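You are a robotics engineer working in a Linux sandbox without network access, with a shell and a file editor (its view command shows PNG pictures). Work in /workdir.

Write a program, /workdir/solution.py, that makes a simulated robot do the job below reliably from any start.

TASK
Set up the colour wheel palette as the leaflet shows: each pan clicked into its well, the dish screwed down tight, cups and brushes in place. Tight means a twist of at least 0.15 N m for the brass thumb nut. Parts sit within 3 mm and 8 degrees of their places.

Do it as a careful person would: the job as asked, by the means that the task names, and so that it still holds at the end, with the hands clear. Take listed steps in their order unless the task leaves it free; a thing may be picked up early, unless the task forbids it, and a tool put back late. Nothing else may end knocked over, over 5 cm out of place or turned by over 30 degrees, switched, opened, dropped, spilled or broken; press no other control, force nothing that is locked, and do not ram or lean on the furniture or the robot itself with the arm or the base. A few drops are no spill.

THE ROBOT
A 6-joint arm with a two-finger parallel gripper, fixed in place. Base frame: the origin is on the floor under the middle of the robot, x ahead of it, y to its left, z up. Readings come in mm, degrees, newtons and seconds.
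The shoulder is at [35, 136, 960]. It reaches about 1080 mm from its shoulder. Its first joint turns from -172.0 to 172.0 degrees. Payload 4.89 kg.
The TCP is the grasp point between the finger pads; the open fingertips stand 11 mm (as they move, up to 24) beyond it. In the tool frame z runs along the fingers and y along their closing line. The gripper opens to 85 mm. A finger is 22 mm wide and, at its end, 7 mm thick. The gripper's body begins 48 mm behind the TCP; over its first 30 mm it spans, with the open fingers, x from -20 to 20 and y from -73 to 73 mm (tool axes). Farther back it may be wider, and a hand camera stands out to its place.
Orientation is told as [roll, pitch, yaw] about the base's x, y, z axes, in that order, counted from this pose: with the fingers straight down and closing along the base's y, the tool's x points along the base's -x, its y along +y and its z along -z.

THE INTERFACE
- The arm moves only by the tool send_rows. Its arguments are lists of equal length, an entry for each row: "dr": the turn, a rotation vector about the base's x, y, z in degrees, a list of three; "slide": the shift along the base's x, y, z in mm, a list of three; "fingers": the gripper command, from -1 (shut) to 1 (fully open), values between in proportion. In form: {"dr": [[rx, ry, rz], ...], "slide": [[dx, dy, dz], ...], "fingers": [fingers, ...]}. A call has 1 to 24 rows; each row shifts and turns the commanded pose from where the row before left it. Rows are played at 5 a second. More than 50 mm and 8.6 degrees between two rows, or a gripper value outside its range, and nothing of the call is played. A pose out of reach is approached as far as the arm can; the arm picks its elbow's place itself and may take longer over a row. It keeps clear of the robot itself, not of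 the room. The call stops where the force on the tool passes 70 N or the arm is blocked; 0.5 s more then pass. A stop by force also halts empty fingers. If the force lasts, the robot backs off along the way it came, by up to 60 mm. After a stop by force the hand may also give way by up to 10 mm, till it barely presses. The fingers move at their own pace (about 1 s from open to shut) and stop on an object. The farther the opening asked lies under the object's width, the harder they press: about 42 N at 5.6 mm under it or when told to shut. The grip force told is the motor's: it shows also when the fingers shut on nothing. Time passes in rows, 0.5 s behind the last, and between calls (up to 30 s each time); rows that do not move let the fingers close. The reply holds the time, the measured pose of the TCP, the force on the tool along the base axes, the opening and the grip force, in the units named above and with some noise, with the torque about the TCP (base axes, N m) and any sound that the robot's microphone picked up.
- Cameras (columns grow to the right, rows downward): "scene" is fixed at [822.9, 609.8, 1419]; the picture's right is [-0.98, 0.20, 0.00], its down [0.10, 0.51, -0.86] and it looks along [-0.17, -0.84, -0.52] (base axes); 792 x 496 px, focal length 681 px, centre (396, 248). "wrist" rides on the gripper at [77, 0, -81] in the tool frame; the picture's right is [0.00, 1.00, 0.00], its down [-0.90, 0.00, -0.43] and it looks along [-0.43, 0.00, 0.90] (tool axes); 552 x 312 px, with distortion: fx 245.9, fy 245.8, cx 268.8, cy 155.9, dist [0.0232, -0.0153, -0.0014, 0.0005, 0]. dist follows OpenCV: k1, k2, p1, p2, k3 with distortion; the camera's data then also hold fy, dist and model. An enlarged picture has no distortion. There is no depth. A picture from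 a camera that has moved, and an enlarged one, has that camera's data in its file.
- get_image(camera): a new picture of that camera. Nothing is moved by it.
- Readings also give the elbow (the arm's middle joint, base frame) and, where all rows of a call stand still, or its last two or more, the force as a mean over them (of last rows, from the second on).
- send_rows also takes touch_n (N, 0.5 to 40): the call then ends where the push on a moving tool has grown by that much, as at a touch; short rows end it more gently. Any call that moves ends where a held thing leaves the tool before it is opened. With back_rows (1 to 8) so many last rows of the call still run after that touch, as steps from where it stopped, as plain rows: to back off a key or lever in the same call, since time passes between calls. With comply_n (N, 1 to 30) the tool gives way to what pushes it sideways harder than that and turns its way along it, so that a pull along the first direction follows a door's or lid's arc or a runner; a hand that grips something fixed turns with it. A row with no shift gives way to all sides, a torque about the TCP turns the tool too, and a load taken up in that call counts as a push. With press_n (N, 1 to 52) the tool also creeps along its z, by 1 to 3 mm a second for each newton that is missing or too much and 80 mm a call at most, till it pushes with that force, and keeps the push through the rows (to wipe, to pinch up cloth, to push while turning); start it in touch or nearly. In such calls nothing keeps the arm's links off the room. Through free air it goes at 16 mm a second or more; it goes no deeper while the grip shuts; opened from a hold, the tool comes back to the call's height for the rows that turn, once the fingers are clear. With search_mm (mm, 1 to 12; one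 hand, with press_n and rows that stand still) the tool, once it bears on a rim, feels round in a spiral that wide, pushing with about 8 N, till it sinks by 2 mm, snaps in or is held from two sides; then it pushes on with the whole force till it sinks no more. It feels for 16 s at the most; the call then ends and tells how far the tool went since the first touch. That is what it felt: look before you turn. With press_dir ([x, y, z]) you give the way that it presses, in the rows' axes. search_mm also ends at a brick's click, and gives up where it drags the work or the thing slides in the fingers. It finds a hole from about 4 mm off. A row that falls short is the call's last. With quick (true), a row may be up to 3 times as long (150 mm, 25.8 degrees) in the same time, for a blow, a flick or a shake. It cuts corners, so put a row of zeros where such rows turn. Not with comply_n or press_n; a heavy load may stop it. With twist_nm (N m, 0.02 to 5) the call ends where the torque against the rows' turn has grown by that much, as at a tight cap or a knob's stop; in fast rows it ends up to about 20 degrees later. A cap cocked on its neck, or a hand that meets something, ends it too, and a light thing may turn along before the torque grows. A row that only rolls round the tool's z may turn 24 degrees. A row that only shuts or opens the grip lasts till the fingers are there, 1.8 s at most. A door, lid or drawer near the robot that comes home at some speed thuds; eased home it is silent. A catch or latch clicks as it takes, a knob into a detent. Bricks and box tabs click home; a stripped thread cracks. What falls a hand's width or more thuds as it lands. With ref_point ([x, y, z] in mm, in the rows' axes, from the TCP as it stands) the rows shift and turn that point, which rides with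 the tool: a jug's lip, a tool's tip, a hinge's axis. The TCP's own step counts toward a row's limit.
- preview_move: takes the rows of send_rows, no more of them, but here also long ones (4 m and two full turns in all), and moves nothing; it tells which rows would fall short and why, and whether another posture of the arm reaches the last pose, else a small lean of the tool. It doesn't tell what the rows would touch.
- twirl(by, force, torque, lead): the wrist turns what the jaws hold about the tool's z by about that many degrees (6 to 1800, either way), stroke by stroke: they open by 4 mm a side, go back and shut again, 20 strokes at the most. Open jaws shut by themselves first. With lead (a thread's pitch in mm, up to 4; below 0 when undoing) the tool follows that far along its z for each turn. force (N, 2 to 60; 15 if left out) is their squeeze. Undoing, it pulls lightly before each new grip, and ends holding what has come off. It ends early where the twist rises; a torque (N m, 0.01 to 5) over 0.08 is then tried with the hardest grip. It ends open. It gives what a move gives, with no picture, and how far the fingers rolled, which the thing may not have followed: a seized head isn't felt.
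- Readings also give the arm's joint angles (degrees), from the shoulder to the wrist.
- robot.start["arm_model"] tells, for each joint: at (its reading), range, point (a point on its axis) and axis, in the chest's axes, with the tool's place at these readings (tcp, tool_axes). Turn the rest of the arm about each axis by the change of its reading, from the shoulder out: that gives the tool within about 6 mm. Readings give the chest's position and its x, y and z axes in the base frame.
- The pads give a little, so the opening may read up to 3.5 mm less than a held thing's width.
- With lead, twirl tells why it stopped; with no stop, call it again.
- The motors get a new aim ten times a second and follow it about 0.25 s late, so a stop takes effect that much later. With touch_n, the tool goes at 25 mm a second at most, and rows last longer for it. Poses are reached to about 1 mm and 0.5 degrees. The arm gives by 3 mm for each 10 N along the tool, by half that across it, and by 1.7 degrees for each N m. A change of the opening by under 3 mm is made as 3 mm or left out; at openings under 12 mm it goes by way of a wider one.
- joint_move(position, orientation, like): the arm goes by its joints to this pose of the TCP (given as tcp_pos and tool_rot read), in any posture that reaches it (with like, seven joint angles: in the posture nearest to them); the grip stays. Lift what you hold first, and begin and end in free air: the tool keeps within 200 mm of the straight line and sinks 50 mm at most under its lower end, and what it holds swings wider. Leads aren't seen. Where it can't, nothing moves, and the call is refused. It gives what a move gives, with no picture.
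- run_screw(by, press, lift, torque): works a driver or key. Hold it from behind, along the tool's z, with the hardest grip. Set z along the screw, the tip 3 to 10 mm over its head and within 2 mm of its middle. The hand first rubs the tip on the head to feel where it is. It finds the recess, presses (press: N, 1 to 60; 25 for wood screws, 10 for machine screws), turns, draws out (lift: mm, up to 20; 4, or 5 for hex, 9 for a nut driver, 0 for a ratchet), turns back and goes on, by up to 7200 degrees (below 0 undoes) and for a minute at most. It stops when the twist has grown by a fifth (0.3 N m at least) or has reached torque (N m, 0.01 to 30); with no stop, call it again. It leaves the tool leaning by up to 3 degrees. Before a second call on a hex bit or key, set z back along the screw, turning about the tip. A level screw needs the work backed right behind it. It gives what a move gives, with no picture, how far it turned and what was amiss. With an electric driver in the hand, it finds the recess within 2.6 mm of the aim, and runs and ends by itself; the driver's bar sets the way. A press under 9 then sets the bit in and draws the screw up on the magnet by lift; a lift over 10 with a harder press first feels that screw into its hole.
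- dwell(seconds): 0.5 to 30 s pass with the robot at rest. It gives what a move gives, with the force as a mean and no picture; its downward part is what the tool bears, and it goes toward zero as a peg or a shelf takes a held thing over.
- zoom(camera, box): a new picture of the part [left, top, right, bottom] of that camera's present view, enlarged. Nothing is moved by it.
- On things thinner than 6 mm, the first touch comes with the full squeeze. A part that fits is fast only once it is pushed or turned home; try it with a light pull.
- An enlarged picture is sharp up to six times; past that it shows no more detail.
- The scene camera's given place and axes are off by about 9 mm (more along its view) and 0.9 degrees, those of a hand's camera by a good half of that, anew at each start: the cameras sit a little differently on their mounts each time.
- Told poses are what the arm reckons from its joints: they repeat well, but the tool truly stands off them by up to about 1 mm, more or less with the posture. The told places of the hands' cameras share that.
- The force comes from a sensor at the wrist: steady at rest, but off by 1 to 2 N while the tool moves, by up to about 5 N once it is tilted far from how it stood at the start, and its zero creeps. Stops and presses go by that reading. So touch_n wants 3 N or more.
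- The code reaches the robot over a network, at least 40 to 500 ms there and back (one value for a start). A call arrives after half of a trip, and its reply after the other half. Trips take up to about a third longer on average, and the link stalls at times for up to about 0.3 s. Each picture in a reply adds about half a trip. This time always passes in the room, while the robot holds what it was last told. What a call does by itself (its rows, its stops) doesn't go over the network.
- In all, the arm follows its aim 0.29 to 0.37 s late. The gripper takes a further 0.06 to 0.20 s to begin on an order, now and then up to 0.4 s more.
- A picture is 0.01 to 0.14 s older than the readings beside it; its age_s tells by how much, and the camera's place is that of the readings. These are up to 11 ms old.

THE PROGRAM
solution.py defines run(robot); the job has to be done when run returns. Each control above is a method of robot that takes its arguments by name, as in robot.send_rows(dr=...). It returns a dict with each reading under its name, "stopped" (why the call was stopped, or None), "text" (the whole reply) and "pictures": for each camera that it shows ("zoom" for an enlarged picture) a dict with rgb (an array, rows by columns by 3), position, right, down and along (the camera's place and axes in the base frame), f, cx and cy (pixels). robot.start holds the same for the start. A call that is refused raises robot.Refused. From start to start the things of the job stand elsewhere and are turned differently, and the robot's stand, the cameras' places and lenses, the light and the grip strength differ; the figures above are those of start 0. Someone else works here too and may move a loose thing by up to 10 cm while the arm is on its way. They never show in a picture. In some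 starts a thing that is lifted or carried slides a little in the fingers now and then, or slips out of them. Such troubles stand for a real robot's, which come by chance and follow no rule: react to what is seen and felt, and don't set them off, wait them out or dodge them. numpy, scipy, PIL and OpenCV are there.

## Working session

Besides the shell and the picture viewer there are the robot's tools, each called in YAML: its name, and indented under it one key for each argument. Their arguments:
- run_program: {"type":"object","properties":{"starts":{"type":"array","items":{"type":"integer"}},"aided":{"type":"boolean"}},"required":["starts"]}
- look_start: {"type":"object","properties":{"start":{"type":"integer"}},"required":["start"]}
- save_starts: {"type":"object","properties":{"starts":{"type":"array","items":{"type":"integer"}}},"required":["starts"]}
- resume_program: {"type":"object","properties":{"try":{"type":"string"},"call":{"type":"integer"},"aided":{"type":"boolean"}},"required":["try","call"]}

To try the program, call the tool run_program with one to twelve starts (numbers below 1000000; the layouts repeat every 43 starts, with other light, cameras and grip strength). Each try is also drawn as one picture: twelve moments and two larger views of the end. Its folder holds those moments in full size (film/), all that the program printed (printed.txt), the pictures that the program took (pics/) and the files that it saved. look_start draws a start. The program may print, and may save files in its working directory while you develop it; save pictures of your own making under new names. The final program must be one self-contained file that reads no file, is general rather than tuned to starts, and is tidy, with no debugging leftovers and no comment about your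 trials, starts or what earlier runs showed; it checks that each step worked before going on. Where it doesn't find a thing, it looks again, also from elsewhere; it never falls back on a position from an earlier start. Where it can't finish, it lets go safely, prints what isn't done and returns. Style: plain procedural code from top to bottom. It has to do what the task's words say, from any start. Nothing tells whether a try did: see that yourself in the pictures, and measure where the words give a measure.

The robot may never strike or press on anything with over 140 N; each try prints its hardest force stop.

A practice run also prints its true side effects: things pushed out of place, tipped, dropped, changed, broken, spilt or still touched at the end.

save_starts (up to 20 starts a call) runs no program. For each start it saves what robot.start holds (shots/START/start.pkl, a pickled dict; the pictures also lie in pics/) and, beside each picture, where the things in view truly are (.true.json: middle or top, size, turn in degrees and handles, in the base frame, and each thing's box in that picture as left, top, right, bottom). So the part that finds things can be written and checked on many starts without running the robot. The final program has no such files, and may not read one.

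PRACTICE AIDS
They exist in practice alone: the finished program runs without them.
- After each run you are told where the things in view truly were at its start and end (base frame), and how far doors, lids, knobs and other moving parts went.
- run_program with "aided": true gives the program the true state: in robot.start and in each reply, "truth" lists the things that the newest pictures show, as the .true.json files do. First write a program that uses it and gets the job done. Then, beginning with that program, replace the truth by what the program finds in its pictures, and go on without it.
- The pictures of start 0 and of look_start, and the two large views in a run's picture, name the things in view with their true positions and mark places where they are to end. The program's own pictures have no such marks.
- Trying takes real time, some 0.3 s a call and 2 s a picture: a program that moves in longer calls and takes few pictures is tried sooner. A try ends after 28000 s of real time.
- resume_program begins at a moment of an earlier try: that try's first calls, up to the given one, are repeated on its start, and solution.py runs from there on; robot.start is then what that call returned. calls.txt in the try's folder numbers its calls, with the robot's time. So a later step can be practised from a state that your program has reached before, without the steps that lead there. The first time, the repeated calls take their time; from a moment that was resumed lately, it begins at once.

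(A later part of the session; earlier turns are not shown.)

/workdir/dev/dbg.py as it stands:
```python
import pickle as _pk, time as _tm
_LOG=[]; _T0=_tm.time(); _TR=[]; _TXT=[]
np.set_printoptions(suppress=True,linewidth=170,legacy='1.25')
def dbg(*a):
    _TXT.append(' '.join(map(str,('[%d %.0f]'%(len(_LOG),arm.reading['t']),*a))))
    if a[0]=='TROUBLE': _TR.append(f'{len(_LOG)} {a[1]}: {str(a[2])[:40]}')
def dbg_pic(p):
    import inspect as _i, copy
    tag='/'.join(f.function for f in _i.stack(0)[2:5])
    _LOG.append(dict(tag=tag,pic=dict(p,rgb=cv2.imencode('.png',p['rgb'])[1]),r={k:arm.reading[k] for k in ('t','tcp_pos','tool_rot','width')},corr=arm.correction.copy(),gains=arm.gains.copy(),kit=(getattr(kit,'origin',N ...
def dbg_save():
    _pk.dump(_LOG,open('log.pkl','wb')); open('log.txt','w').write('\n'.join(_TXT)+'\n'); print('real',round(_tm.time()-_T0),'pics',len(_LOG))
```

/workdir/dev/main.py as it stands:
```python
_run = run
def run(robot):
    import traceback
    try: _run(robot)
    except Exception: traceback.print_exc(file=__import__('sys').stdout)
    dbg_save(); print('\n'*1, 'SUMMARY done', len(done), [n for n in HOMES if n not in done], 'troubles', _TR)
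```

run_program:
  starts: [7]

```text
start 7: the program ran to its end; ended at 3231 s after 2670 calls; force stops 0; side effects: none; picture: runs/012_start7/film.png
truly, at the start (base frame, mm): palette block middle [595.0, 240.0, 774.0], turned -90.0 degrees; mixing dish middle [762.0, -127.0, 758.0], turned -67.0 degrees; water cup middle [520.0, 45.0, 771.0], turned -90.0 degrees; water cup middle [647.0, 51.0, 771.0], turned 135.0 degrees; short red brush middle [560.0, -94.0, 767.0], turned -90.0 degrees; short blue brush middle [557.0, -18.0, 766.0], turned -90.0 degrees; short green brush middle [554.0, -56.0, 764.0], turned -90.0 degrees; round yellow pan middle [364.0, 254.0, 748.0], turned 145.0 degrees; round orange pan middle [443.0, 276.0, 748.0], turned -89.0 degrees; round red pan middle [660.0, 567.0, 757.0], turned 24.0 degrees; round pink pan middle [653.0, 480.0, 757.0], turned 40.0 degrees; round purple pan middle [747.0, 422.0, 757.0], turned 129.0 degrees; round blue pan middle [582.0, 508.0, 757.0], turned -74.0 degrees; round teal pan middle [737.0, 234.0, 757.0], turned -22.0 degrees; round green pan middle [414.0, 390.0, 748.0], turned 125.0 degrees; round beige pan middle [455.0, 564.0, 754.0], turned -62.0 degrees
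truly, at the end (base frame, mm): palette block middle [595.0, 239.0, 774.0], turned -90.0 degrees; mixing dish middle [596.0, 279.0, 787.0], turned -9.0 degrees; water cup middle [591.0, 139.0, 793.0], turned -90.0 degrees; water cup middle [529.0, 139.0, 793.0], turned 116.0 degrees; short red brush middle [562.0, -93.0, 767.0], turned -90.0 degrees; short blue brush middle [559.0, -17.0, 766.0], turned -90.0 degrees; short green brush middle [738.0, 96.0, 752.0], turned 138.0 degrees; round yellow pan middle [671.0, 279.0, 780.0], turned 143.0 degrees; round orange pan middle [661.0, 241.0, 780.0], turned -54.0 degrees; round red pan middle [633.0, 213.0, 780.0], turned 3.0 degrees; round pink pan middle [595.0, 203.0, 780.0], turned 10.0 degrees; round purple pan middle [557.0, 213.0, 780.0], turned 139.0 degrees; round blue pan middle [529.0, 241.0, 780.0], turned -116.0 degrees; round teal pan middle [519.0, 279.0, 780.0], turned -24.0 degrees; round green pan middle [435.0, 320.0, 749.0], turned -28.0 degrees; round beige pan middle [557.0, 345.0, 780.0], turned -61.0 degrees
The green pan is not in place: it doesn't go in.
The nut is not in place: there is no clear way.
The red brush is not in place: it is not to be found.
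The blue brush is not in place: it is not to be found.
The green brush is not in place: it is not to be found.
real 2772 pics 565

 SUMMARY done 14 ['green pan', 'nut', 'red brush', 'blue brush', 'green brush'] troubles ["66 yellow pan: it doesn't go in", "85 orange pan: it doesn't go in", "96 orange pan: it doesn't go in", '106 orange pan: it is not in the fingers', '121 orange pan: it is not in the fingers', "139 pink pan: it doesn't go in", "150 pink pan: it doesn't go in", "172 purple pan: it doesn't go in", "183 purple pan: it doesn't go in", "194 purple pan: it doesn't go in", "214 blue pan: it doesn't go in", "225 blue pan: it doesn't go in", "271 green pan: it doesn't go in", "282 green pan: it doesn't go in", "293 green pan: it doesn't go in", "304 green pan: it doesn't go in", "315 green pan: it doesn't go in", "326 green pan: it doesn't go in", "337 green pan: it doesn't go in", "356 beige pan: it doesn't go in", "367 beige pan: it doesn't go in", "378 beige pan: it doesn't go in", "389 beige pan: it doesn't go in", "409 beige pan: it doesn't go in", "435 grey pan: it doesn't go in", '451 dish: stopped in row 12: the arm was blocked (', '460 nut: there is no clear way', '460 nut: there is no clear way', '460 nut: there is no clear way', '460 nut: there is no clear way', '460 nut: there is no clear way', '460 nut: there is no clear way', '460 nut: there is no clear way', '460 nut: there is no clear way', '460 nut: there is no clear way', '496 red brush: it is not to be found', '515 blue brush: it is not to be found', '536 green brush: the hand has no room to put it down', '565 green brush: it is not to be found']
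```

```bash
cd /workdir; grep -v " note " runs/012_start7/log.txt | cut -c1-170 | sed -n 1,75p
```

```text
[1 7] match 0.779959212296004 [596.5 233.    0. ] -90.0
[31 30] block [594.78 240.39   0.   -90.     6.77   0.51  -6.05   0.42  -0.19  -0.02] inl 579 631
[58 60]   standing 1.0 1.0 dz -0.7 tilt 0
[58 60] inspect yellow pan [ -14.5 -231.2  757. ] tilt 0 sup 1.0
[58 60] pick yellow pan lean 0 tilt 0 at [ -15. -231.  772.] [278.  20.   1.]
[59 62]   still [-0.2  0.1  0. ] 0.9
[59 70] travel room 11.5
[60 74]   load ([-0.2, 0.0, 0.0], 2.9, 0.62) ([-1.4, -0.0, 1.7], 4.5, 0.68)
[60 79]   feel yellow pan [0. 0. 0.] left 0.3 False [0.4, -0.5, 14.3]
[61 80]   load ([-0.2, -0.0, -0.1], 0.0, 0.68) ([-0.4, -0.0, 0.2], 0.5, 0.69)
[61 88]   feel yellow pan [ 2. -0.  0.] left 0.6 False [-3.3, -0.6, 12.3]
[62 90]   load ([-0.1, -0.0, -0.0], 0.0, 0.66) ([-0.8, -0.0, 0.9], 1.1, 0.68)
[62 97]   feel yellow pan [-2.  0. -0.] left 3.8 False [0.5, 1.1, 12.1]
[63 99]   load ([-0.0, 0.0, 1.6], 0.0, 0.39) ([-1.7, -0.0, 1.6], 8.5, 0.77)
[63 106]   feel yellow pan [0. 2. 0.] left 3.0 False [0.1, -2.3, 10.4]
[64 108]   load ([1.6, -0.0, -2.1], 0.0, 0.78) ([1.5, -0.0, -1.9], 0.3, 0.79)
[64 115]   feel yellow pan [-0. -2.  0.] left 5.6 False [-3.6, -0.1, 16.6]
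[65 117]   load ([-0.3, 0.0, -0.0], 0.0, 0.71) ([-0.9, -0.0, 0.8], 0.7, 0.73)
[65 124]   feel yellow pan [ 4. -0.  0.] left 5.0 False [-4.8, -0.4, 14.6]
[66 126]   load ([-0.0, 0.0, 0.4], 6.7, 0.6) ([-1.1, -0.0, 1.8], 7.9, 0.65)
[66 133]   feel yellow pan [-4.  0. -0.] left 4.9 False [-2.8, -1.3, 14.5]
[66 134] TROUBLE yellow pan it doesn't go in
[66 134] aside yellow pan [-200.    0.  766.]
[67 138]   load ([-0.1, -0.0, 0.0], 2.4, 0.59) ([-0.6, -0.0, 1.2], 3.6, 0.71)
[67 141] STOP stopped in row 7: the force on the tool changed by as much as was aske [593.3, 440.2, 779.9]
[69 145]   standing 1.0 1.0 dz -0.7 tilt 0
[69 145] inspect yellow pan [-200.6   -1.7  766. ] tilt 0 sup 1.0
[69 145] pick yellow pan lean 0 tilt 0 at [-201.   -2.  781.] [582. -16.   1.]
[70 149]   still [ 0.1 -0.1  0. ] 0.97
[71 157]   load ([0.9, 0.0, -0.0], 0.0, 0.21) ([-0.8, 0.0, 4.4], 0.4, 0.95)
[71 164]   feel yellow pan [0. 0. 0.] left 3.1 False [-2.1, 0.0, 10.2]
[72 166]   load ([0.0, -0.0, -0.0], 0.0, 0.15) ([-1.0, -0.0, 4.4], 2.3, 0.89)
[72 175]   feel yellow pan [1.4 1.4 0. ] left -1.5 False [-0.5, 0.0, 8.8]
[73 176]   load ([0.1, -0.0, -0.9], 0.0, 0.66) ([1.9, 0.0, -3.3], 2.4, 0.8)
[73 184] ['heard: snap']
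[73 185]   feel yellow pan [-1.4 -1.4  0. ] left 0.7 True [2.2, 3.6, 11.5]
[75 192]   standing 1.0 1.0 dz -0.5 tilt 1
[75 192] inspect yellow pan [-40.3  75.5 788. ] tilt 0 sup 1.0
[75 192] DONE yellow pan
[77 195]   standing 1.0 1.0 dz -0.5 tilt 0
[77 195] inspect orange pan [ -36.5 -152.4  757. ] tilt 0 sup 1.0
[77 195] pick orange pan lean 0 tilt 0 at [ -36. -152.  772.] [357.   5.   1.]
[78 198]   still [0.2 0.1 0. ] 0.97
[79 207]   load ([-0.0, -0.0, 0.1], 0.0, 0.6) ([-2.3, -0.0, 3.1], 2.3, 0.81)
[79 215]   feel orange pan [0. 0. 0.] left -2.0 False [2.4, 2.9, 8.3]
[80 217]   load ([0.2, 0.0, -0.7], 0.0, 0.89) ([0.9, -0.0, -1.6], 1.2, 0.94)
[80 222]   feel orange pan [1.2 1.6 0. ] left -1.4 False [-1.3, -0.3, 8.6]
[81 224]   load ([0.1, 0.0, 0.0], 0.1, 0.5) ([2.8, 0.0, -3.5], 3.7, 0.75)
[81 232]   feel orange pan [-1.2 -1.6  0. ] left 1.8 False [-3.1, -1.1, 15.2]
[82 233]   load ([-0.0, -0.0, 0.4], 0.0, 0.62) ([-2.7, -0.0, 4.0], 3.1, 0.83)
[82 242]   feel orange pan [-1.6  1.2  0. ] left -1.8 False [2.3, -0.7, 8.2]
[83 244]   load ([0.1, 0.0, -0.9], 0.0, 0.93) ([0.8, -0.0, -1.8], 1.1, 0.97)
[83 251]   feel orange pan [ 1.6 -1.2 -0. ] left 3.2 False [-3.2, -0.2, 11.3]
[84 253]   load ([0.2, 0.0, -0.0], 0.0, 0.8) ([1.7, -0.0, -1.9], 1.8, 0.91)
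[84 256]   feel orange pan [2.3 3.3 0. ] left 3.7 False [-3.6, -0.7, 12.6]
[85 257]   load ([0.1, -0.0, -0.0], 1.7, 0.91) ([0.4, 0.0, -0.3], 1.4, 0.92)
[85 265]   feel orange pan [-2.3 -3.3  0. ] left 3.5 False [-2.8, 0.1, 10.7]
[85 266] TROUBLE orange pan it doesn't go in
[85 266] aside orange pan [-200.    0.  766.]
[86 270]   load ([0.3, -0.0, -0.0], 0.0, 0.66) ([2.1, 0.0, -2.4], 2.5, 0.81)
[86 273] STOP stopped in row 7: the force on the tool changed by as much as was aske [595.0, 440.8, 780.3]
[88 277]   standing 1.0 1.0 dz -0.5 tilt 0
[88 277] inspect orange pan [-200.5   -0.   766. ] tilt 0 sup 1.0
[88 277] pick orange pan lean 0 tilt 0 at [-201.   -0.  781.] [583. -26.   1.]
[89 280]   still [-0.2 -0.   0. ] 0.98
[90 290]   load ([-0.0, 0.0, 0.1], 0.0, 0.85) ([-1.0, 0.0, 1.5], 1.3, 0.92)
[90 298]   feel orange pan [0. 0. 0.] left 3.5 False [-4.8, -4.0, 12.7]
[91 299]   load ([-0.1, 0.0, 0.1], 1.6, 0.91) ([-0.9, -0.0, 1.1], 2.7, 0.96)
[91 303]   feel orange pan [1.2 1.6 0. ] left 4.2 False [-3.6, -4.0, 15.3]
[92 304]   load ([0.7, 0.0, -0.0], 5.6, 0.86) ([1.1, 0.0, -0.5], 5.0, 0.87)
[92 314]   feel orange pan [-1.2 -1.6  0. ] left -0.2 False [-0.1, 1.8, 10.9]
[93 315]   load ([-0.3, -0.0, 0.5], 0.0, 0.95) ([-0.8, -0.0, 1.1], 0.8, 0.97)
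[93 323]   feel orange pan [-1.6  1.2  0. ] left 3.3 False [0.1, -2.6, 10.3]
[94 324]   load ([-0.1, -0.0, -0.0], 0.0, 0.94) ([-0.5, 0.0, 0.6], 1.0, 0.96)
[94 333]   feel orange pan [ 1.6 -1.2 -0. ] left 2.1 False [-4.8, -0.4, 18.1]
```

```bash
cd /workdir && cat build.sh && wc -l dev/*.py && cat dev/p1.py
```

```text
cd /workdir; cat dev/p[0-9].py dev/dbg.py dev/main.py $@ > solution.py; python3 -m pyflakes solution.py 2>/dev/null | grep -v redefinition; python3 -c "import ast;ast.parse(open('solution.py').read())"
   55 dev/base0.py
   12 dev/dbg.py
   11 dev/e0.py
   27 dev/e1.py
   17 dev/e2.py
   18 dev/e3.py
   21 dev/e4.py
    6 dev/main.py
   35 dev/off.py
  456 dev/p1.py
  226 dev/p2.py
  309 dev/p3.py
  300 dev/p4.py
   36 dev/v0.py
 1529 total
"""Set up the colour wheel palette: pans, dish, thumb nut, cups and brushes.

Lengths are in mm and angles in degrees. The kit's frame has its origin under
the middle of the block, x towards the cup wells and y towards the leaflet.
"""
from types import SimpleNamespace

import cv2
import numpy as np
from scipy.ndimage import gaussian_filter1d
from scipy.optimize import least_squares, linear_sum_assignment
from scipy.spatial.transform import Rotation

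# The kit and the station, in the kit's frame; boxes are (x0, x1, y0, y1).
TABLE_Z, BOARD_Z, RACK_Z, BLOCK_Z, WELL_Z, HOLDER_Z, SHELF_Z = 740., 749., 767., 777., 771., 799., 1280.
TABLE = (-600., 600., -400., 400.)
BOARD = (-369., 369., -130., 155.)
RACK = ((240., 356., -84., -76.), (240., 356., -19., -11.))
BLOCK = (-142., 142., -102., 102.)
HOLDER = (55., 133., 57., 83.)
SHELF_Y, LEAFLET_Y, LEAFLET_HALF, LEAFLET_LEAN = 100., 178., 215., 35.
WOOD = np.array([1., .715, .475])
STUD, STUD_Z, WHEEL_RADIUS = (-40., 0.), 794.5, 75.

# The paints as the leaflet orders them, clockwise from the top, as shares of white.
PAINTS = {
    'yellow pan': (1.01, .89, .20), 'orange pan': (.98, .54, .21), 'red pan': (.81, .21, .21),
    'pink pan': (.97, .56, .78), 'purple pan': (.43, .24, .63), 'blue pan': (.22, .34, .80),
    'teal pan': (.19, .68, .74), 'green pan': (.27, .61, .27), 'beige pan': (.93, .81, .63),
    'brown pan': (.48, .32, .24), 'grey pan': (.56, .59, .63), 'black pan': (.22, .22, .23)}
CUPS = ('rear cup', 'front cup')
BRUSHES = {'red brush': 5., 'blue brush': 4., 'green brush': 3.}

# Where the middle of each thing's top belongs; a brush's top is that of its handle.
HOMES = {name: (STUD[0] + WHEEL_RADIUS * np.sin(i * np.pi / 6), STUD[1] + WHEEL_RADIUS * np.cos(i * np.pi / 6), 788.)
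         for i, name in enumerate(PAINTS)}
HOMES.update({
    'dish': (*STUD, 797.), 'nut': (*STUD, 809.), 'rear cup': (100., -4., 816.), 'front cup': (100., -66., 816.),
    'red brush': (68., 70., 877.), 'blue brush': (94., 70., 877.), 'green brush': (120., 70., 877.)})

# A thing is measured by the circle of radius edge on its top, or else by the silhouette of its
# convex parts, each a list of (depth under the top, radius). slack is the error that an edge may have.
SHAPES = {
    'pan': SimpleNamespace(radius=15., height=17., above=0., edge=13.7, slack=.4),
    'dish': SimpleNamespace(radius=43., height=20., above=0., edge=41.3, slack=.7),
    'cup': SimpleNamespace(radius=23., height=45., above=0., edge=21., slack=.6),
    'nut': SimpleNamespace(radius=14., height=27., above=0., edge=None, slack=.8,
                           parts=([(0., 13.7), (11.5, 13.7)], [(11.5, 9.), (27., 9.)])),
    **{name: SimpleNamespace(radius=r, height=100., above=25. + 6. * r, edge=None, slack=.6,
                             parts=([(0., r), (97., r), (100., .55 * r)],)) for name, r in BRUSHES.items()}}

# How each kind is taken. A grip is (depth, x, y, back, cost): the point of the thing's axis at that depth
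# under its top comes to x and y of the tool, back mm behind the fingertips. leans are the angles that the
# tool may make with the axis, direct those with which the thing can go straight to its place.
GRASPS = {
    'pan': SimpleNamespace(opening=44., squeeze=0., width=30., release=39., direct=(0,), leans=range(-90, 91, 10),
                           grips=((4., 0., 0., 5., 0.), (2., 0., 0., 5., 6.), (8.5, 0., 0., 7., 40.))),
    'dish': SimpleNamespace(opening=20., squeeze=0., width=5., release=17., direct=range(-30, 31, 10),
                            leans=range(-30, 31, 10),
                            grips=[(d, 0., y, 5., 8. - 2. * d) for d in (4., 2., 0.) for y in (-41.5, 41.5)]),
    'nut': SimpleNamespace(opening=42., squeeze=0., width=28., release=40., direct=(0,), leans=range(-130, 131, 10),
                           grips=[(6., 0., 0., 5., 0.)] + [(7., x, 0., 4., 10.) for x in (-5., 5.)]),
    'cup': SimpleNamespace(opening=61., squeeze=42., width=46., release=57., direct=range(-20, 21, 10),
                           leans=range(-60, 61, 10), grips=((14., 0., 0., 6., 0.), (8., 0., 0., 6., 8.))),
    **{name: SimpleNamespace(opening=24., squeeze=0., width=2. * r, release=18., direct=(60, 70, 80),
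                             leans=range(-110, 111, 10),
                             grips=[(d, 0., 0., b, abs(d - 31.) / 2 + 3. * (8. - b))
                                    for d in (31., 24., 40., 50.) for b in (8., 5., 2.)])
       for name, r in BRUSHES.items()}}

# The arm and the hand.
UP = np.array([0., 0., 1.])
FINGERS_DOWN = np.diag([-1., 1., -1.])
WRIST_TO_TCP, WRIST_LINK, WRIST_SIDE, ARM_REACH = 242., 100., 134., 803.
CAMERA_PLACE = np.array([77., 0., -80.7])
CAMERA_AXES = np.array([[0., -.9028, -.4301], [1., 0., 0.], [0., -.4301, .9028]])
CLEAR_Z = 806.

arm = SimpleNamespace()
kit = SimpleNamespace()
station = SimpleNamespace()
things = {}
done = set()


class Trouble(Exception):
    """A step can't be carried on as planned."""


# ---------------------------------------------------------------- geometry

def unit(v):
    return v / np.linalg.norm(v, axis=-1, keepdims=True)


def turn(vector):
    """Rotation matrix of a rotation vector."""
    return Rotation.from_rotvec(np.array(vector, float), degrees=True).as_matrix()


def turn_of(matrix):
    """Rotation vector of a rotation matrix."""
    return Rotation.from_matrix(matrix).as_rotvec(degrees=True)


def angle_between(a, b):
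    return np.degrees(np.arctan2(np.linalg.norm(np.cross(a, b)), np.dot(a, b)))


def swing(a, b):
    """The shortest rotation that takes direction a to direction b."""
    axis = np.cross(a, b)
    if np.linalg.norm(axis) < 1e-9:
        axis = np.cross(a, [.6, .8, 0.])
    return turn(unit(axis) * angle_between(a, b))


def wrap(angle):
    return (angle + 180.) % 360. - 180.


def level(angle):
    """The level unit vector with this bearing."""
    return np.array([np.cos(np.radians(angle)), np.sin(np.radians(angle)), 0.])


def bearing(v):
    return np.degrees(np.arctan2(v[1], v[0]))


def gap(a, b):
    """Level distance between two points."""
    return np.hypot(a[0] - b[0], a[1] - b[1])


def from_kit(points, frame=kit):
    return frame.origin + np.asarray(points, float) @ turn(UP * frame.yaw).T


def to_kit(points, frame=kit):
    return (np.asarray(points, float) - frame.origin) @ turn(UP * frame.yaw)


def corner_distance(a, b):
    """Signed distance from a corner's region, given those from its two square faces."""
    return np.hypot(np.maximum(a, 0.), np.maximum(b, 0.)) + np.minimum(np.maximum(a, b), 0.)


def box_distance(points, box):
    """Signed level distance of kit-frame points from a box (x0, x1, y0, y1)."""
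    return corner_distance(np.maximum(box[0] - points[..., 0], points[..., 0] - box[1]),
                           np.maximum(box[2] - points[..., 1], points[..., 1] - box[3]))


def leaflet_distance(points):
    """Signed distance of kit-frame points from the leaflet and the room behind it."""
    lean = np.radians(LEAFLET_LEAN)
    before = (LEAFLET_Y - points[..., 1]) * np.cos(lean) + (points[..., 2] - TABLE_Z) * np.sin(lean)
    return corner_distance(before, abs(points[..., 0]) - LEAFLET_HALF)


# ------------------------------------------------------------------ motion

def hand_axes(heading, tilt=0.):
    """Tool axes with the camera looking along heading and the fingers tilted that way."""
    return turn(UP * heading) @ turn([0., -tilt, 0.]) @ FINGERS_DOWN


def hand_pose():
    reading = arm.reading
    axes = Rotation.from_euler('xyz', reading['tool_rot'], degrees=True).as_matrix()
    return np.array(reading['tcp_pos']) + arm.offset, axes @ FINGERS_DOWN


def posture(place, axes):
    """For a tool pose: the arm's stretch, the last joint's angle and the sine of the wrist's bend."""
    wrist = place - WRIST_TO_TCP * axes[:, 2] - arm.shoulder
    first = bearing(wrist) - np.degrees(np.arcsin(min(1., WRIST_SIDE / np.hypot(*wrist[:2]))))
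    side = level(first + 90.)
    bend = np.cross(axes[:, 2], side)
    outward = unit(bend + 1e-9)
    stretch = np.linalg.norm(wrist - WRIST_LINK * outward - WRIST_SIDE * side)
    roll = np.degrees(np.arctan2(outward @ axes[:, 1], -outward @ axes[:, 0]))
    return stretch, roll, np.linalg.norm(bend)


def reachable(place, axes):
    stretch, roll, bend = posture(place, axes)
    return 230. < stretch < ARM_REACH and abs(roll) < 166. and bend > .45


def send(turns, slides, **options):
    """Play rows, and tell why they were stopped, if they were."""
    for i in range(0, len(turns), 24):
        part = slice(i, i + 24)
        arm.reading = arm.robot.send_rows(
            dr=np.array(turns[part], float).tolist(), slide=np.array(slides[part], float).tolist(),
            fingers=[arm.opening / 42.5 - 1.] * len(turns[part]), **options)
        if 'snap' in arm.reading['text'] or 'click' in arm.reading['text']:
            arm.clicked = True
        if 'heard' in arm.reading['text']: dbg([l for l in arm.reading['text'].split('\n') if 'heard' in l])  #dbg
        if arm.reading['stopped']:
            dbg('STOP', arm.reading['stopped'][:70], arm.reading['tcp_pos'])  #dbg
            break
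    return arm.reading['stopped']


def path_between(start, end, step):
    """Poses along a straight line, rolling the way that the last joint allows."""
    ends = []
    for place, axes in (start, end):
        lean = swing(-UP, axes[:, 2])
        heading = bearing(-(lean.T @ axes)[:, 0])
        ahead = bearing(place - arm.shoulder) - posture(place, axes)[1]
        ends.append(np.r_[place, turn_of(lean), ahead + wrap(heading - ahead)])
    change = ends[1] - ends[0]
    count = int(max(np.linalg.norm(change[:3]) / step, (np.linalg.norm(change[3:6]) + abs(change[6])) / 8.3)) + 1
    return [(b[:3], turn(b[3:6]) @ hand_axes(b[6])) for b in np.linspace(ends[0], ends[1], count + 1)]


def follow(poses, rest=0, **options):
    """Go through poses, the first being the present one, and tell why that was stopped, if it was."""
    turns = [turn_of(b[1] @ a[1].T) for a, b in zip(poses, poses[1:])]
    slides = [b[0] - a[0] for a, b in zip(poses, poses[1:])]
    return send(turns + [np.zeros(3)] * rest, slides + [np.zeros(3)] * rest, **options)


def move(place, axes, step=40., rest=0, **options):
    return follow(path_between(hand_pose(), (place, axes), step), rest, **options)


def shift(vector, step=40., rest=0, **options):
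    """Shift the commanded pose, and tell why the move was stopped, if it was."""
    count = int(np.linalg.norm(vector) / step) + 1
    slides = [np.array(vector, float) / count] * count + [np.zeros(3)] * rest
    return send(np.zeros((len(slides), 3)), slides, **options)


def settle(place, axes, tolerance=.35):
    """Make up for what the joints' friction leaves of a move."""
    for _ in range(4):
        now, now_axes = hand_pose()
        if np.linalg.norm(place - now) < tolerance and np.linalg.norm(turn_of(axes @ now_axes.T)) < .35:
            return
        move(place, axes, rest=1)


def set_opening(width):
    arm.opening = width
    send(np.zeros((1, 3)), np.zeros((1, 3)))
    return arm.reading['width']


def fingertip(width):
    """How far the fingertips stand beyond the TCP at this opening."""
    return 24. - 57.15 * (.995 - np.sqrt(1. - (width / 114.3 - .1) ** 2))


# ----------------------------------------------------------------- cameras

def camera_of(picture):
    """The pinhole camera that a picture's data tell of, with that picture."""
    axes = Rotation.from_matrix(np.array([picture[k] for k in ('right', 'down', 'along')]).T).as_matrix()
    return SimpleNamespace(
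        place=np.array(picture['position']), axes=axes, f=picture['f'],
        centre=np.array([picture['cx'], picture['cy']]) - .5, image=picture['rgb'].astype(np.float32))


def corrected(camera, correction):
    """The camera after a shift and a turn in its own axes."""
    place, axes = camera.place + camera.axes @ correction[:3], camera.axes @ turn(correction[3:])
    return SimpleNamespace(**dict(vars(camera), place=place, axes=axes, told=camera))


def project(camera, points):
    local = (np.asarray(points, float) - camera.place) @ camera.axes
    return camera.centre + camera.f * local[..., :2] / np.maximum(local[..., 2:], 1.)


def rays(camera, pixels):
    flat = (np.asarray(pixels, float) - camera.centre) / camera.f
    return unit(np.concatenate([flat, np.ones_like(flat[..., :1])], -1) @ camera.axes.T)


def on_plane(camera, pixels, point, normal=UP):
    """Where the pixels' rays meet a plane."""
    directions = rays(camera, pixels)
    return camera.place + directions * ((point - camera.place) @ normal / (directions @ normal))[..., None]


def sample(image, pixels):
    """Picture values at a grid of pixels; NaN outside the picture."""
    pixels = pixels.astype(np.float32)
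    return cv2.remap(image, pixels[..., 0], pixels[..., 1], cv2.INTER_LINEAR,
                     borderMode=cv2.BORDER_CONSTANT, borderValue=(np.nan,) * 4)


def wrist_camera(place, axes):
    """The whole view of the wrist camera at a tool pose, without a picture."""
    lens = arm.robot.start['pictures']['wrist']
    told = SimpleNamespace(place=place + axes @ CAMERA_PLACE, axes=axes @ CAMERA_AXES, f=lens['f'],
                           centre=np.array([lens['cx'], lens['cy']]), size=np.array(lens['rgb'].shape[1::-1]))
    return corrected(told, arm.correction)


def snap(point=None, span=None, pixel=None, zoom=1.):
    """An enlarged wrist picture, round a pixel, or span high round a point."""
    view = wrist_camera(*hand_pose())
    if point is not None:
        pixel = project(view, point)
        depth = (point - view.place) @ view.axes[:, 2]
        zoom = np.clip(view.size[1] * depth / (view.f * span), 1., 6.)
    half = view.size / zoom / 2
    middle = np.clip(view.size / 2 if pixel is None else pixel, half, view.size - half)
    box = [int(round(v)) for v in (*(middle - half), *(middle + half))]
    picture = arm.robot.zoom(camera='wrist', box=box)['pictures']['zoom']
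    dbg_pic(picture)  #dbg
    told = camera_of(picture)
    offset = told.place - told.axes @ CAMERA_AXES.T @ CAMERA_PLACE - arm.reading['tcp_pos']
    if np.linalg.norm(offset) < 2.:
        arm.offset = offset
    told.image *= arm.gains
    return corrected(told, arm.correction)


def warmth(image):
    """Red over blue: about 0 for the table, 0.4 for the board and 0.7 for the block."""
    return np.log((image[..., 0] + 4.) / (image[..., 2] + 4.))


def redness(image):
    """Red over green: about -0.05 for the table, 0.15 for the board and 0.33 for the block."""
    return np.log((image[..., 0] + 4.) / (image[..., 1] + 4.))


def peaks(strength, positions):
    """Position and height of the highest peak in each row; height 0 where there is none."""
    usable = np.isfinite(strength).all(1)
    strength = np.nan_to_num(strength)
    at = strength.argmax(1)
    usable &= (at > 0) & (at < strength.shape[1] - 1)
    height = strength.max(1)
    near = abs(np.arange(strength.shape[1]) - at[:, None]) <= 6
    weight = np.maximum(strength - .5 * height[:, None], 0.) * near + 1e-9 * near
    return (weight * positions).sum(1) / weight.sum(1), height * usable


# --------------------------------------------------------------- the block

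def match_plan(camera, tint, z, middle, half, step, yaws, plan):
    """Best fit of a plan, plan(kit points) -> (values, mask), to a picture's tint."""
    grid = np.arange(-half, half, step)
    points = np.stack(np.meshgrid(grid + middle[0], grid + middle[1], [z]), -1)[:, :, 0]
    top = np.nan_to_num(sample(tint, project(camera, points)))
    reach = np.arange(-70, 71) * step
    patch = np.stack(np.meshgrid(reach, reach, [0.]), -1)[:, :, 0]
    best = (-1., None, None)
    for yaw in yaws:
        values, mask = plan(patch @ turn(UP * yaw))
        values = (values - values[mask].mean()) * mask
        fit, total, squares = (cv2.filter2D(a, -1, k.astype(np.float32), borderType=cv2.BORDER_CONSTANT)
                               for a, k in ((top, values), (top, mask), (top * top, mask)))
        spread = np.maximum(squares - total ** 2 / mask.sum(), 0.) + .005 * mask.sum()
        score = fit / np.sqrt(spread * (values ** 2).sum())
        score[points @ level(yaw + 90.) < 200.] = -1.
        at = np.unravel_index(score.argmax(), score.shape)
        if score[at] > best[0]:
            best = (score[at], points[at] * [1., 1., 0.], yaw)
    return best


def station_plan(points):
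    values = .6 * (box_distance(points, BOARD) < 0) + .4 * (box_distance(points, BLOCK) < 5)
    return values, box_distance(points, (-410., 410., -200., 175.)) < 0


def block_plan(points):
    return 1. * (box_distance(points, BLOCK) < 0), abs(box_distance(points, BLOCK)) < 22.


def outline_edges(camera, search):
    """Pixels on the four sides of the block's top, and for each the number of its side."""
    pixels, sides = [np.zeros((0, 2))], [np.zeros(0, int)]
    across = np.arange(-search - 3., search + 3.01, .25)
    eye = to_kit(camera.place)
    for side, limit in enumerate(BLOCK):
        axis = side // 2
        if eye[axis] * np.sign(limit) > abs(limit):
            continue
        local = np.full((300, len(across), 3), BLOCK_Z)
        local[..., axis] = limit + across
        local[..., 1 - axis] = np.linspace(-1, 1, 300)[:, None] * (BLOCK[3 - 2 * axis] - 24.)
        strip = sample(camera.image, project(camera, from_kit(local))).reshape(30, 10, -1, 3).mean(1) + 1.
        slope = gaussian_filter1d(strip, 2, axis=1, order=1)
        shading = (slope * unit(strip)).sum(2, keepdims=True) * unit(strip)
        red = gaussian_filter1d(redness(strip), 3, axis=1)
        before, after = (red[:, :-24], red[:, 24:])[::int(np.sign(limit))]
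        strength = np.linalg.norm(slope - .75 * shading, axis=2)[:, 12:-12]
        at, height = peaks(strength * (before > .2) * (after < .27) * (before - after > .06), across[12:-12])
        good = height > .25
        local = local[:, 0].reshape(30, 10, 3).mean(1)
        local[:, axis] = limit + at
        pixels.append(project(camera, from_kit(local[good])))
        sides.append(np.full(good.sum(), side))
    return np.concatenate(pixels), np.concatenate(sides)


def fit_block(views, calibrate=False, searches=(16., 8., 4., 2.)):
    """Fit the block's pose, and on request the camera's mounting, to the block's outline."""
    cameras = [view.told for view in views]
    free = [0, 1, 3, 4, 5, 6, 7, 8, 9] if calibrate else [0, 1, 3]
    state = np.r_[kit.origin, kit.yaw, arm.correction]
    before = state.copy()

    def misses(values):
        state[free] = values
        out = []
        for told, (pixels, sides) in zip(cameras, edges):
            local = (on_plane(corrected(told, state[4:]), pixels, UP * BLOCK_Z) - state[:3]) @ turn(UP * state[3])
            out.append(local[np.arange(len(sides)), sides // 2] - np.array(BLOCK)[sides])
        return np.concatenate(out)

    for search in searches:
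        edges = [outline_edges(corrected(c, arm.correction), search) for c in cameras]
        sides = np.concatenate([s for _, s in edges])
        if len(sides) < 20:
            close = np.zeros(len(sides), bool)
            break
        fit = least_squares(misses, state[free], loss='cauchy', f_scale=search / 8.)
        close = abs(misses(fit.x)) < .6
        kit.origin, kit.yaw, arm.correction = state[:3].copy(), state[3], state[4:].copy()
    dbg('block', state.round(2), 'inl', close.sum(), len(close))  #dbg
    if close.sum() > .55 * len(close) and min((close & (sides // 2 == axis)).sum() for axis in (0, 1)) > 15:
        return True
    kit.origin, kit.yaw, arm.correction = before[:3], before[3], before[4:]
    return False


def match_block(view):
    """Place the block roughly from one wide wrist picture."""
    tint = np.clip((redness(cv2.GaussianBlur(view.image, (0, 0), 1.)) - .19) / .08, 0., 1.)
    score, origin, yaw = match_plan(view, tint, BLOCK_Z, kit.origin, 280., 2.5, kit.yaw + np.arange(-20., 20.1, 2.),
                                    block_plan)
    dbg('match', score, origin, yaw)  #dbg
    if score > .35:
        kit.origin, kit.yaw = origin, yaw
    return score > .35


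def balance_colours(view):
    """Set the wrist camera's colour gains by the block's wood."""
    patch = np.stack(np.meshgrid(np.arange(-70., 70., 3.), np.arange(-50., 50., 3.), [BLOCK_Z]), -1)[:, :, 0]
    gains = WOOD / np.nanmedian(sample(view.image, project(view, from_kit(patch))), axis=(0, 1))
    gains = np.clip(gains / gains[1], .85, 1.18)
    arm.gains = arm.gains * gains
    view.image *= gains
```

```bash
cd /workdir && cat dev/p2.py
```

```text
# ------------------------------------------------------------ seeing things

def thing_at(kind, top, axis):
    """A thing by the middle of its top and the axis that points out of it."""
    return SimpleNamespace(kind=kind, top=np.array(top, float), axis=np.array(axis, float), support=0.)


def kind_of(name):
    return name if name in SHAPES else name.split()[-1]


def middle_of(thing):
    return thing.top - thing.axis * SHAPES[thing.kind].height / 2


def spokes_of(axis, count):
    angles = np.linspace(0., 2. * np.pi, count, endpoint=False)
    return np.c_[np.cos(angles), np.sin(angles), 0. * angles] @ swing(UP, axis).T


def polar(view, thing, radii):
    """The colours on 72 spokes round a thing's top, a row for each spoke."""
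    spokes = np.roll(spokes_of(thing.axis, 216), 1, 0)
    strip = sample(view.image, project(view, thing.top + spokes[:, None] * radii[:, None]))
    return strip.reshape(72, 3, -1, 3).mean(1)


def top_edges(view, thing, search):
    """Pixels on the circle that marks the top of a pan, cup or dish."""
    radii = SHAPES[thing.kind].edge + np.arange(-search - 2., search + 2.01, .125)
    strip = polar(view, thing, radii)
    white = strip.min(2) / (strip.min(2).max(1, keepdims=True) + 20.)
    if thing.kind == 'dish':
        strength = gaussian_filter1d(white, 4., axis=1) - gaussian_filter1d(white, 12., axis=1)
    else:
        strength = 8. * gaussian_filter1d(white if thing.kind == 'pan' else -warmth(strip), 2., axis=1, order=1)
    at, height = peaks(strength[:, 16:-16], radii[16:-16])
    return project(view, thing.top + spokes_of(thing.axis, 72) * at[:, None])[height > .012]


def top_misses(view, thing, pixels):
    reach = np.linalg.norm(on_plane(view, pixels, thing.top, thing.axis) - thing.top, axis=1)
    return reach - SHAPES[thing.kind].edge


def blobs(view, kind):
    """The outlines of the patches that have the colour of the nut or of a brush."""
    red, green, blue = np.moveaxis(np.log(cv2.GaussianBlur(view.image, (0, 0), .8) + 4.), 2, 0)
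    if kind == 'nut':
        mask = np.minimum(red - .2, green) - blue > .72
    elif kind == 'red brush':
        mask = (red - np.maximum(green, blue) > .62) & (green - blue < .35)
    elif kind == 'green brush':
        mask = np.minimum(green - red, green - blue + .15) > .25
    else:
        mask = blue - np.maximum(red, green) > .38
    size = 2 * int(view.f / 250.) + 3
    mask = cv2.morphologyEx(mask.astype(np.uint8), cv2.MORPH_CLOSE, np.ones((size, size)))
    contours = cv2.findContours(mask, cv2.RETR_EXTERNAL, cv2.CHAIN_APPROX_NONE)[0]
    return [c[:, 0].astype(np.float32) for c in contours if cv2.contourArea(c) > 150.]


def within(view, pixels, margin=1.5):
    return ((pixels > margin) & (pixels < np.array(view.image.shape[1::-1]) - 1. - margin)).all(-1)


def silhouette_edges(view, thing):
    """Pixels round the patch of a thing's colour that lies where the thing is expected."""
    height = SHAPES[thing.kind].height
    spine = project(view, thing.top - np.linspace(.1, .9, 9)[:, None] * height * thing.axis)
    near = 12. * view.f / np.linalg.norm(thing.top - view.place)
    pixels, best = np.zeros((0, 2)), 0.
    for blob in blobs(view, thing.kind):
        score = sum(np.clip(near + cv2.pointPolygonTest(blob, tuple(p), True), 0., near) for p in spine)
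        if score > best:
            pixels, best = blob[within(view, blob)], score
    return pixels[::len(pixels) // 200 + 1]


def silhouette_misses(view, thing, pixels):
    """How far the pixels' rays pass outside a thing."""
    sight = rays(view, pixels)
    slant = sight @ thing.axis
    along = unit(thing.axis + 1e-6 - slant[:, None] * sight)
    offset = view.place - thing.top
    ahead, aside = along @ offset, abs(np.cross(sight, along) @ offset)
    angles = np.radians(np.arange(0., 181., 5.))
    lean = np.sqrt(np.maximum(1. - slant ** 2, 0.))[:, None] * np.cos(angles)
    reach = ahead[:, None] * np.cos(angles) + aside[:, None] * np.sin(angles)
    return np.min([(reach - np.max([radius * np.sqrt(1. - lean ** 2) - depth * lean for depth, radius in part], 0)).max(1)
                   for part in SHAPES[thing.kind].parts], 0)


def free_moves(axis):
    """All shifts, and the turns that tilt an axis, as rows of (shift, turn)."""
    return np.r_[np.eye(6)[:3], np.c_[np.zeros((2, 3)), swing(UP, axis).T[:2]]]


def fit_thing(views, thing, moves, searches=(3., 1.5, 1.), stiffness=.01):
    """Fit a thing to pictures by the given moves. Its support is the share of its edge that fits."""
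    shape = SHAPES[thing.kind]
    miss = top_misses if shape.edge else silhouette_misses

    def placed(values):
        change = values @ moves
        return thing_at(thing.kind, thing.top + change[:3], turn(change[3:]) @ thing.axis)

    def misses(values):
        guess = placed(values)
        return np.concatenate([miss(v, guess, e) for v, e in zip(views, edges)] + [stiffness * values])

    values = np.zeros(len(moves))
    edges = None if shape.edge else [silhouette_edges(view, thing) for view in views]
    for search in searches:
        if shape.edge:
            edges = [top_edges(view, placed(values), search) for view in views]
        if min(map(len, edges)) < 15:
            return placed(values)
        values = least_squares(misses, values, loss='cauchy', f_scale=search / 4., max_nfev=25, xtol=1e-3).x
    found = placed(values)
    fits = [np.exp(-(miss(v, found, e) / shape.slack) ** 2) for v, e in zip(views, edges)]
    found.support = min(f.sum() / (72 if shape.edge else len(f)) for f in fits)
    return found


def ellipses(view, kind):
    """Guesses at pans, cups or dishes, from the ellipses of their size in a picture."""
    shape, guesses = SHAPES[kind], []
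    tint = -warmth(view.image) if kind == 'cup' else np.log(view.image.min(2) + 20.)
    tint = cv2.GaussianBlur(tint, (0, 0), .6 * max(1., view.f / 600.))
    for limit in np.arange(.1, .7, .08) if kind == 'cup' else np.arange(5.5, 3.6, -.09):
        for contour in cv2.findContours((tint < limit).astype(np.uint8), cv2.RETR_LIST, cv2.CHAIN_APPROX_NONE)[0]:
            if len(contour) < 40 or cv2.contourArea(contour) < .88 * cv2.contourArea(cv2.convexHull(contour)):
                continue
            ray = unit(rays(view, contour[:, 0]).mean(0))
            if ray[2] > -.3:
                continue
            distance = (BOARD_Z + shape.height + 10. - view.place[2]) / ray[2]
            across = swing(UP, -ray)[:, :2]
            flat = (on_plane(view, contour[:, 0], view.place + ray * distance, ray) - view.place) @ across
            middle, sizes, angle = cv2.fitEllipse(flat.astype(np.float32))
            small, large = np.array(sizes) / 2 + .5 * distance / view.f
            if not (.7 < large / shape.edge < 1.4 and small > .35 * large):
                continue
            top, axis = ray * distance + across @ middle, UP
            if kind != 'dish':
                top *= shape.edge / large
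                sideways = across @ level(angle)[:2] * np.sqrt(max(1. - (small / large) ** 2, 0.))
                axis = unit(-ray * small / large + sideways * np.sign(sideways[2]))
            if all(np.linalg.norm(view.place + top - g.top) > .3 * shape.edge for g in guesses):
                guesses.append(thing_at(kind, view.place + top, axis))
    return guesses


def paint_of(view, pan, tolerance):
    """The name of the pan with this paint in a white rim, if there is one."""
    inside = polar(view, pan, np.linspace(3., 11., 9)).reshape(-1, 3)
    ring = polar(view, pan, np.linspace(13.8, 15.3, 7))
    if not np.isfinite(ring).all():
        return None
    white = np.median(ring[np.arange(len(ring)), ring.min(2).argmax(1)], axis=0) + .1
    paint = np.median(inside, axis=0)
    errors = np.linalg.norm(np.array(list(PAINTS.values())) - paint / white, axis=1)
    even = np.percentile(abs(inside - paint).max(1), 70) < .2 * white[1]
    if errors.min() < tolerance and abs(warmth(white)) < .35 and even:
        return list(PAINTS)[errors.argmin()]
    return None


def nut_guess(view, blob):
    """The nut, if this patch of brass can be it and has no pan's white rim."""
    flat = on_plane(view, blob, UP * (BOARD_Z + 18.))
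    sight = flat.mean(0) - view.place
    scale = view.f / (sight @ view.axes[:, 2])
    if not 400. < cv2.contourArea(flat[:, :2].astype(np.float32)) * -unit(sight)[2] < 1400.:
        return None
    outside = cv2.fillPoly(np.ones(view.image.shape[:2], np.uint8), [blob.astype(np.int32)], 0)
    away = cv2.distanceTransform(outside, cv2.DIST_L2, 3) / scale
    white = view.image.min(2)
    if np.percentile(white[(away > 0.) & (away < 1.5)], 70) > 1.15 * np.percentile(white[(away > 3.) & (away < 6.)], 70):
        return None
    return thing_at('nut', flat.mean(0) + UP * 9., UP)


def brush_guess(view, blob, kind):
    """A lying brush, if this patch can be its handle and ferrule and bristles follow at one end."""
    flat = on_plane(view, blob, UP * (BOARD_Z + 12.))
    axis = np.linalg.svd(flat - flat.mean(0), full_matrices=False)[2][0]
    along, across = flat @ axis, flat @ np.cross(UP, axis)
    if not (80. < np.ptp(along) < 130. and np.ptp(across) < 24.):
        return None
    middle = flat.mean(0) + axis * ((along.min() + along.max()) / 2 - along.mean())
    for way in (axis, -axis):
        beyond = np.array([[8., 12., 16., 20., 24.], [30., 31.5, 33., 34.5, 36.]]) + 50.
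        points = middle + beyond[..., None] * way * np.ptp(along) / 100.
        ferrule, bristles = np.median(redness(sample(view.image, project(view, points))), axis=1)
        if bristles > .33 and bristles - ferrule > .18:
            return thing_at(kind, middle + 50. * way, way)
    return None


def on_station(thing):
    """Whether a thing can really be there, and isn't a print on the leaflet."""
    middle = to_kit(middle_of(thing), station)
    return (TABLE_Z - 15. < middle[2] < HOLDER_Z + 35. and box_distance(middle, TABLE) < 0.
            and leaflet_distance(to_kit(thing.top, station)) > -6.)


def spot(view, kind):
    """The things of a kind in a picture, as (name, thing); a cup has no name of its own."""
    found = []
    if not SHAPES[kind].edge:
        for blob in blobs(view, kind):
            if within(view, blob).all() and rays(view, blob)[:, 2].max() < -.3:
                found.append((kind, nut_guess(view, blob) if kind == 'nut' else brush_guess(view, blob, kind)))
        return [(name, thing) for name, thing in found if thing and on_station(thing)]
    for guess in ellipses(view, kind):
        if not on_station(guess) or (kind == 'pan' and not paint_of(view, guess, .3)):
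            continue
        thing = fit_thing([view], guess, free_moves(guess.axis), (8., 4., 2., 1.5) if kind == 'dish' else (2., 1.))
        name = paint_of(view, thing, .2) if kind == 'pan' else kind
        if name and thing.support > (.65 if kind == 'pan' else .5) and on_station(thing):
            found.append((name, thing))
    return sorted(found, key=lambda pair: -pair[1].support)
```

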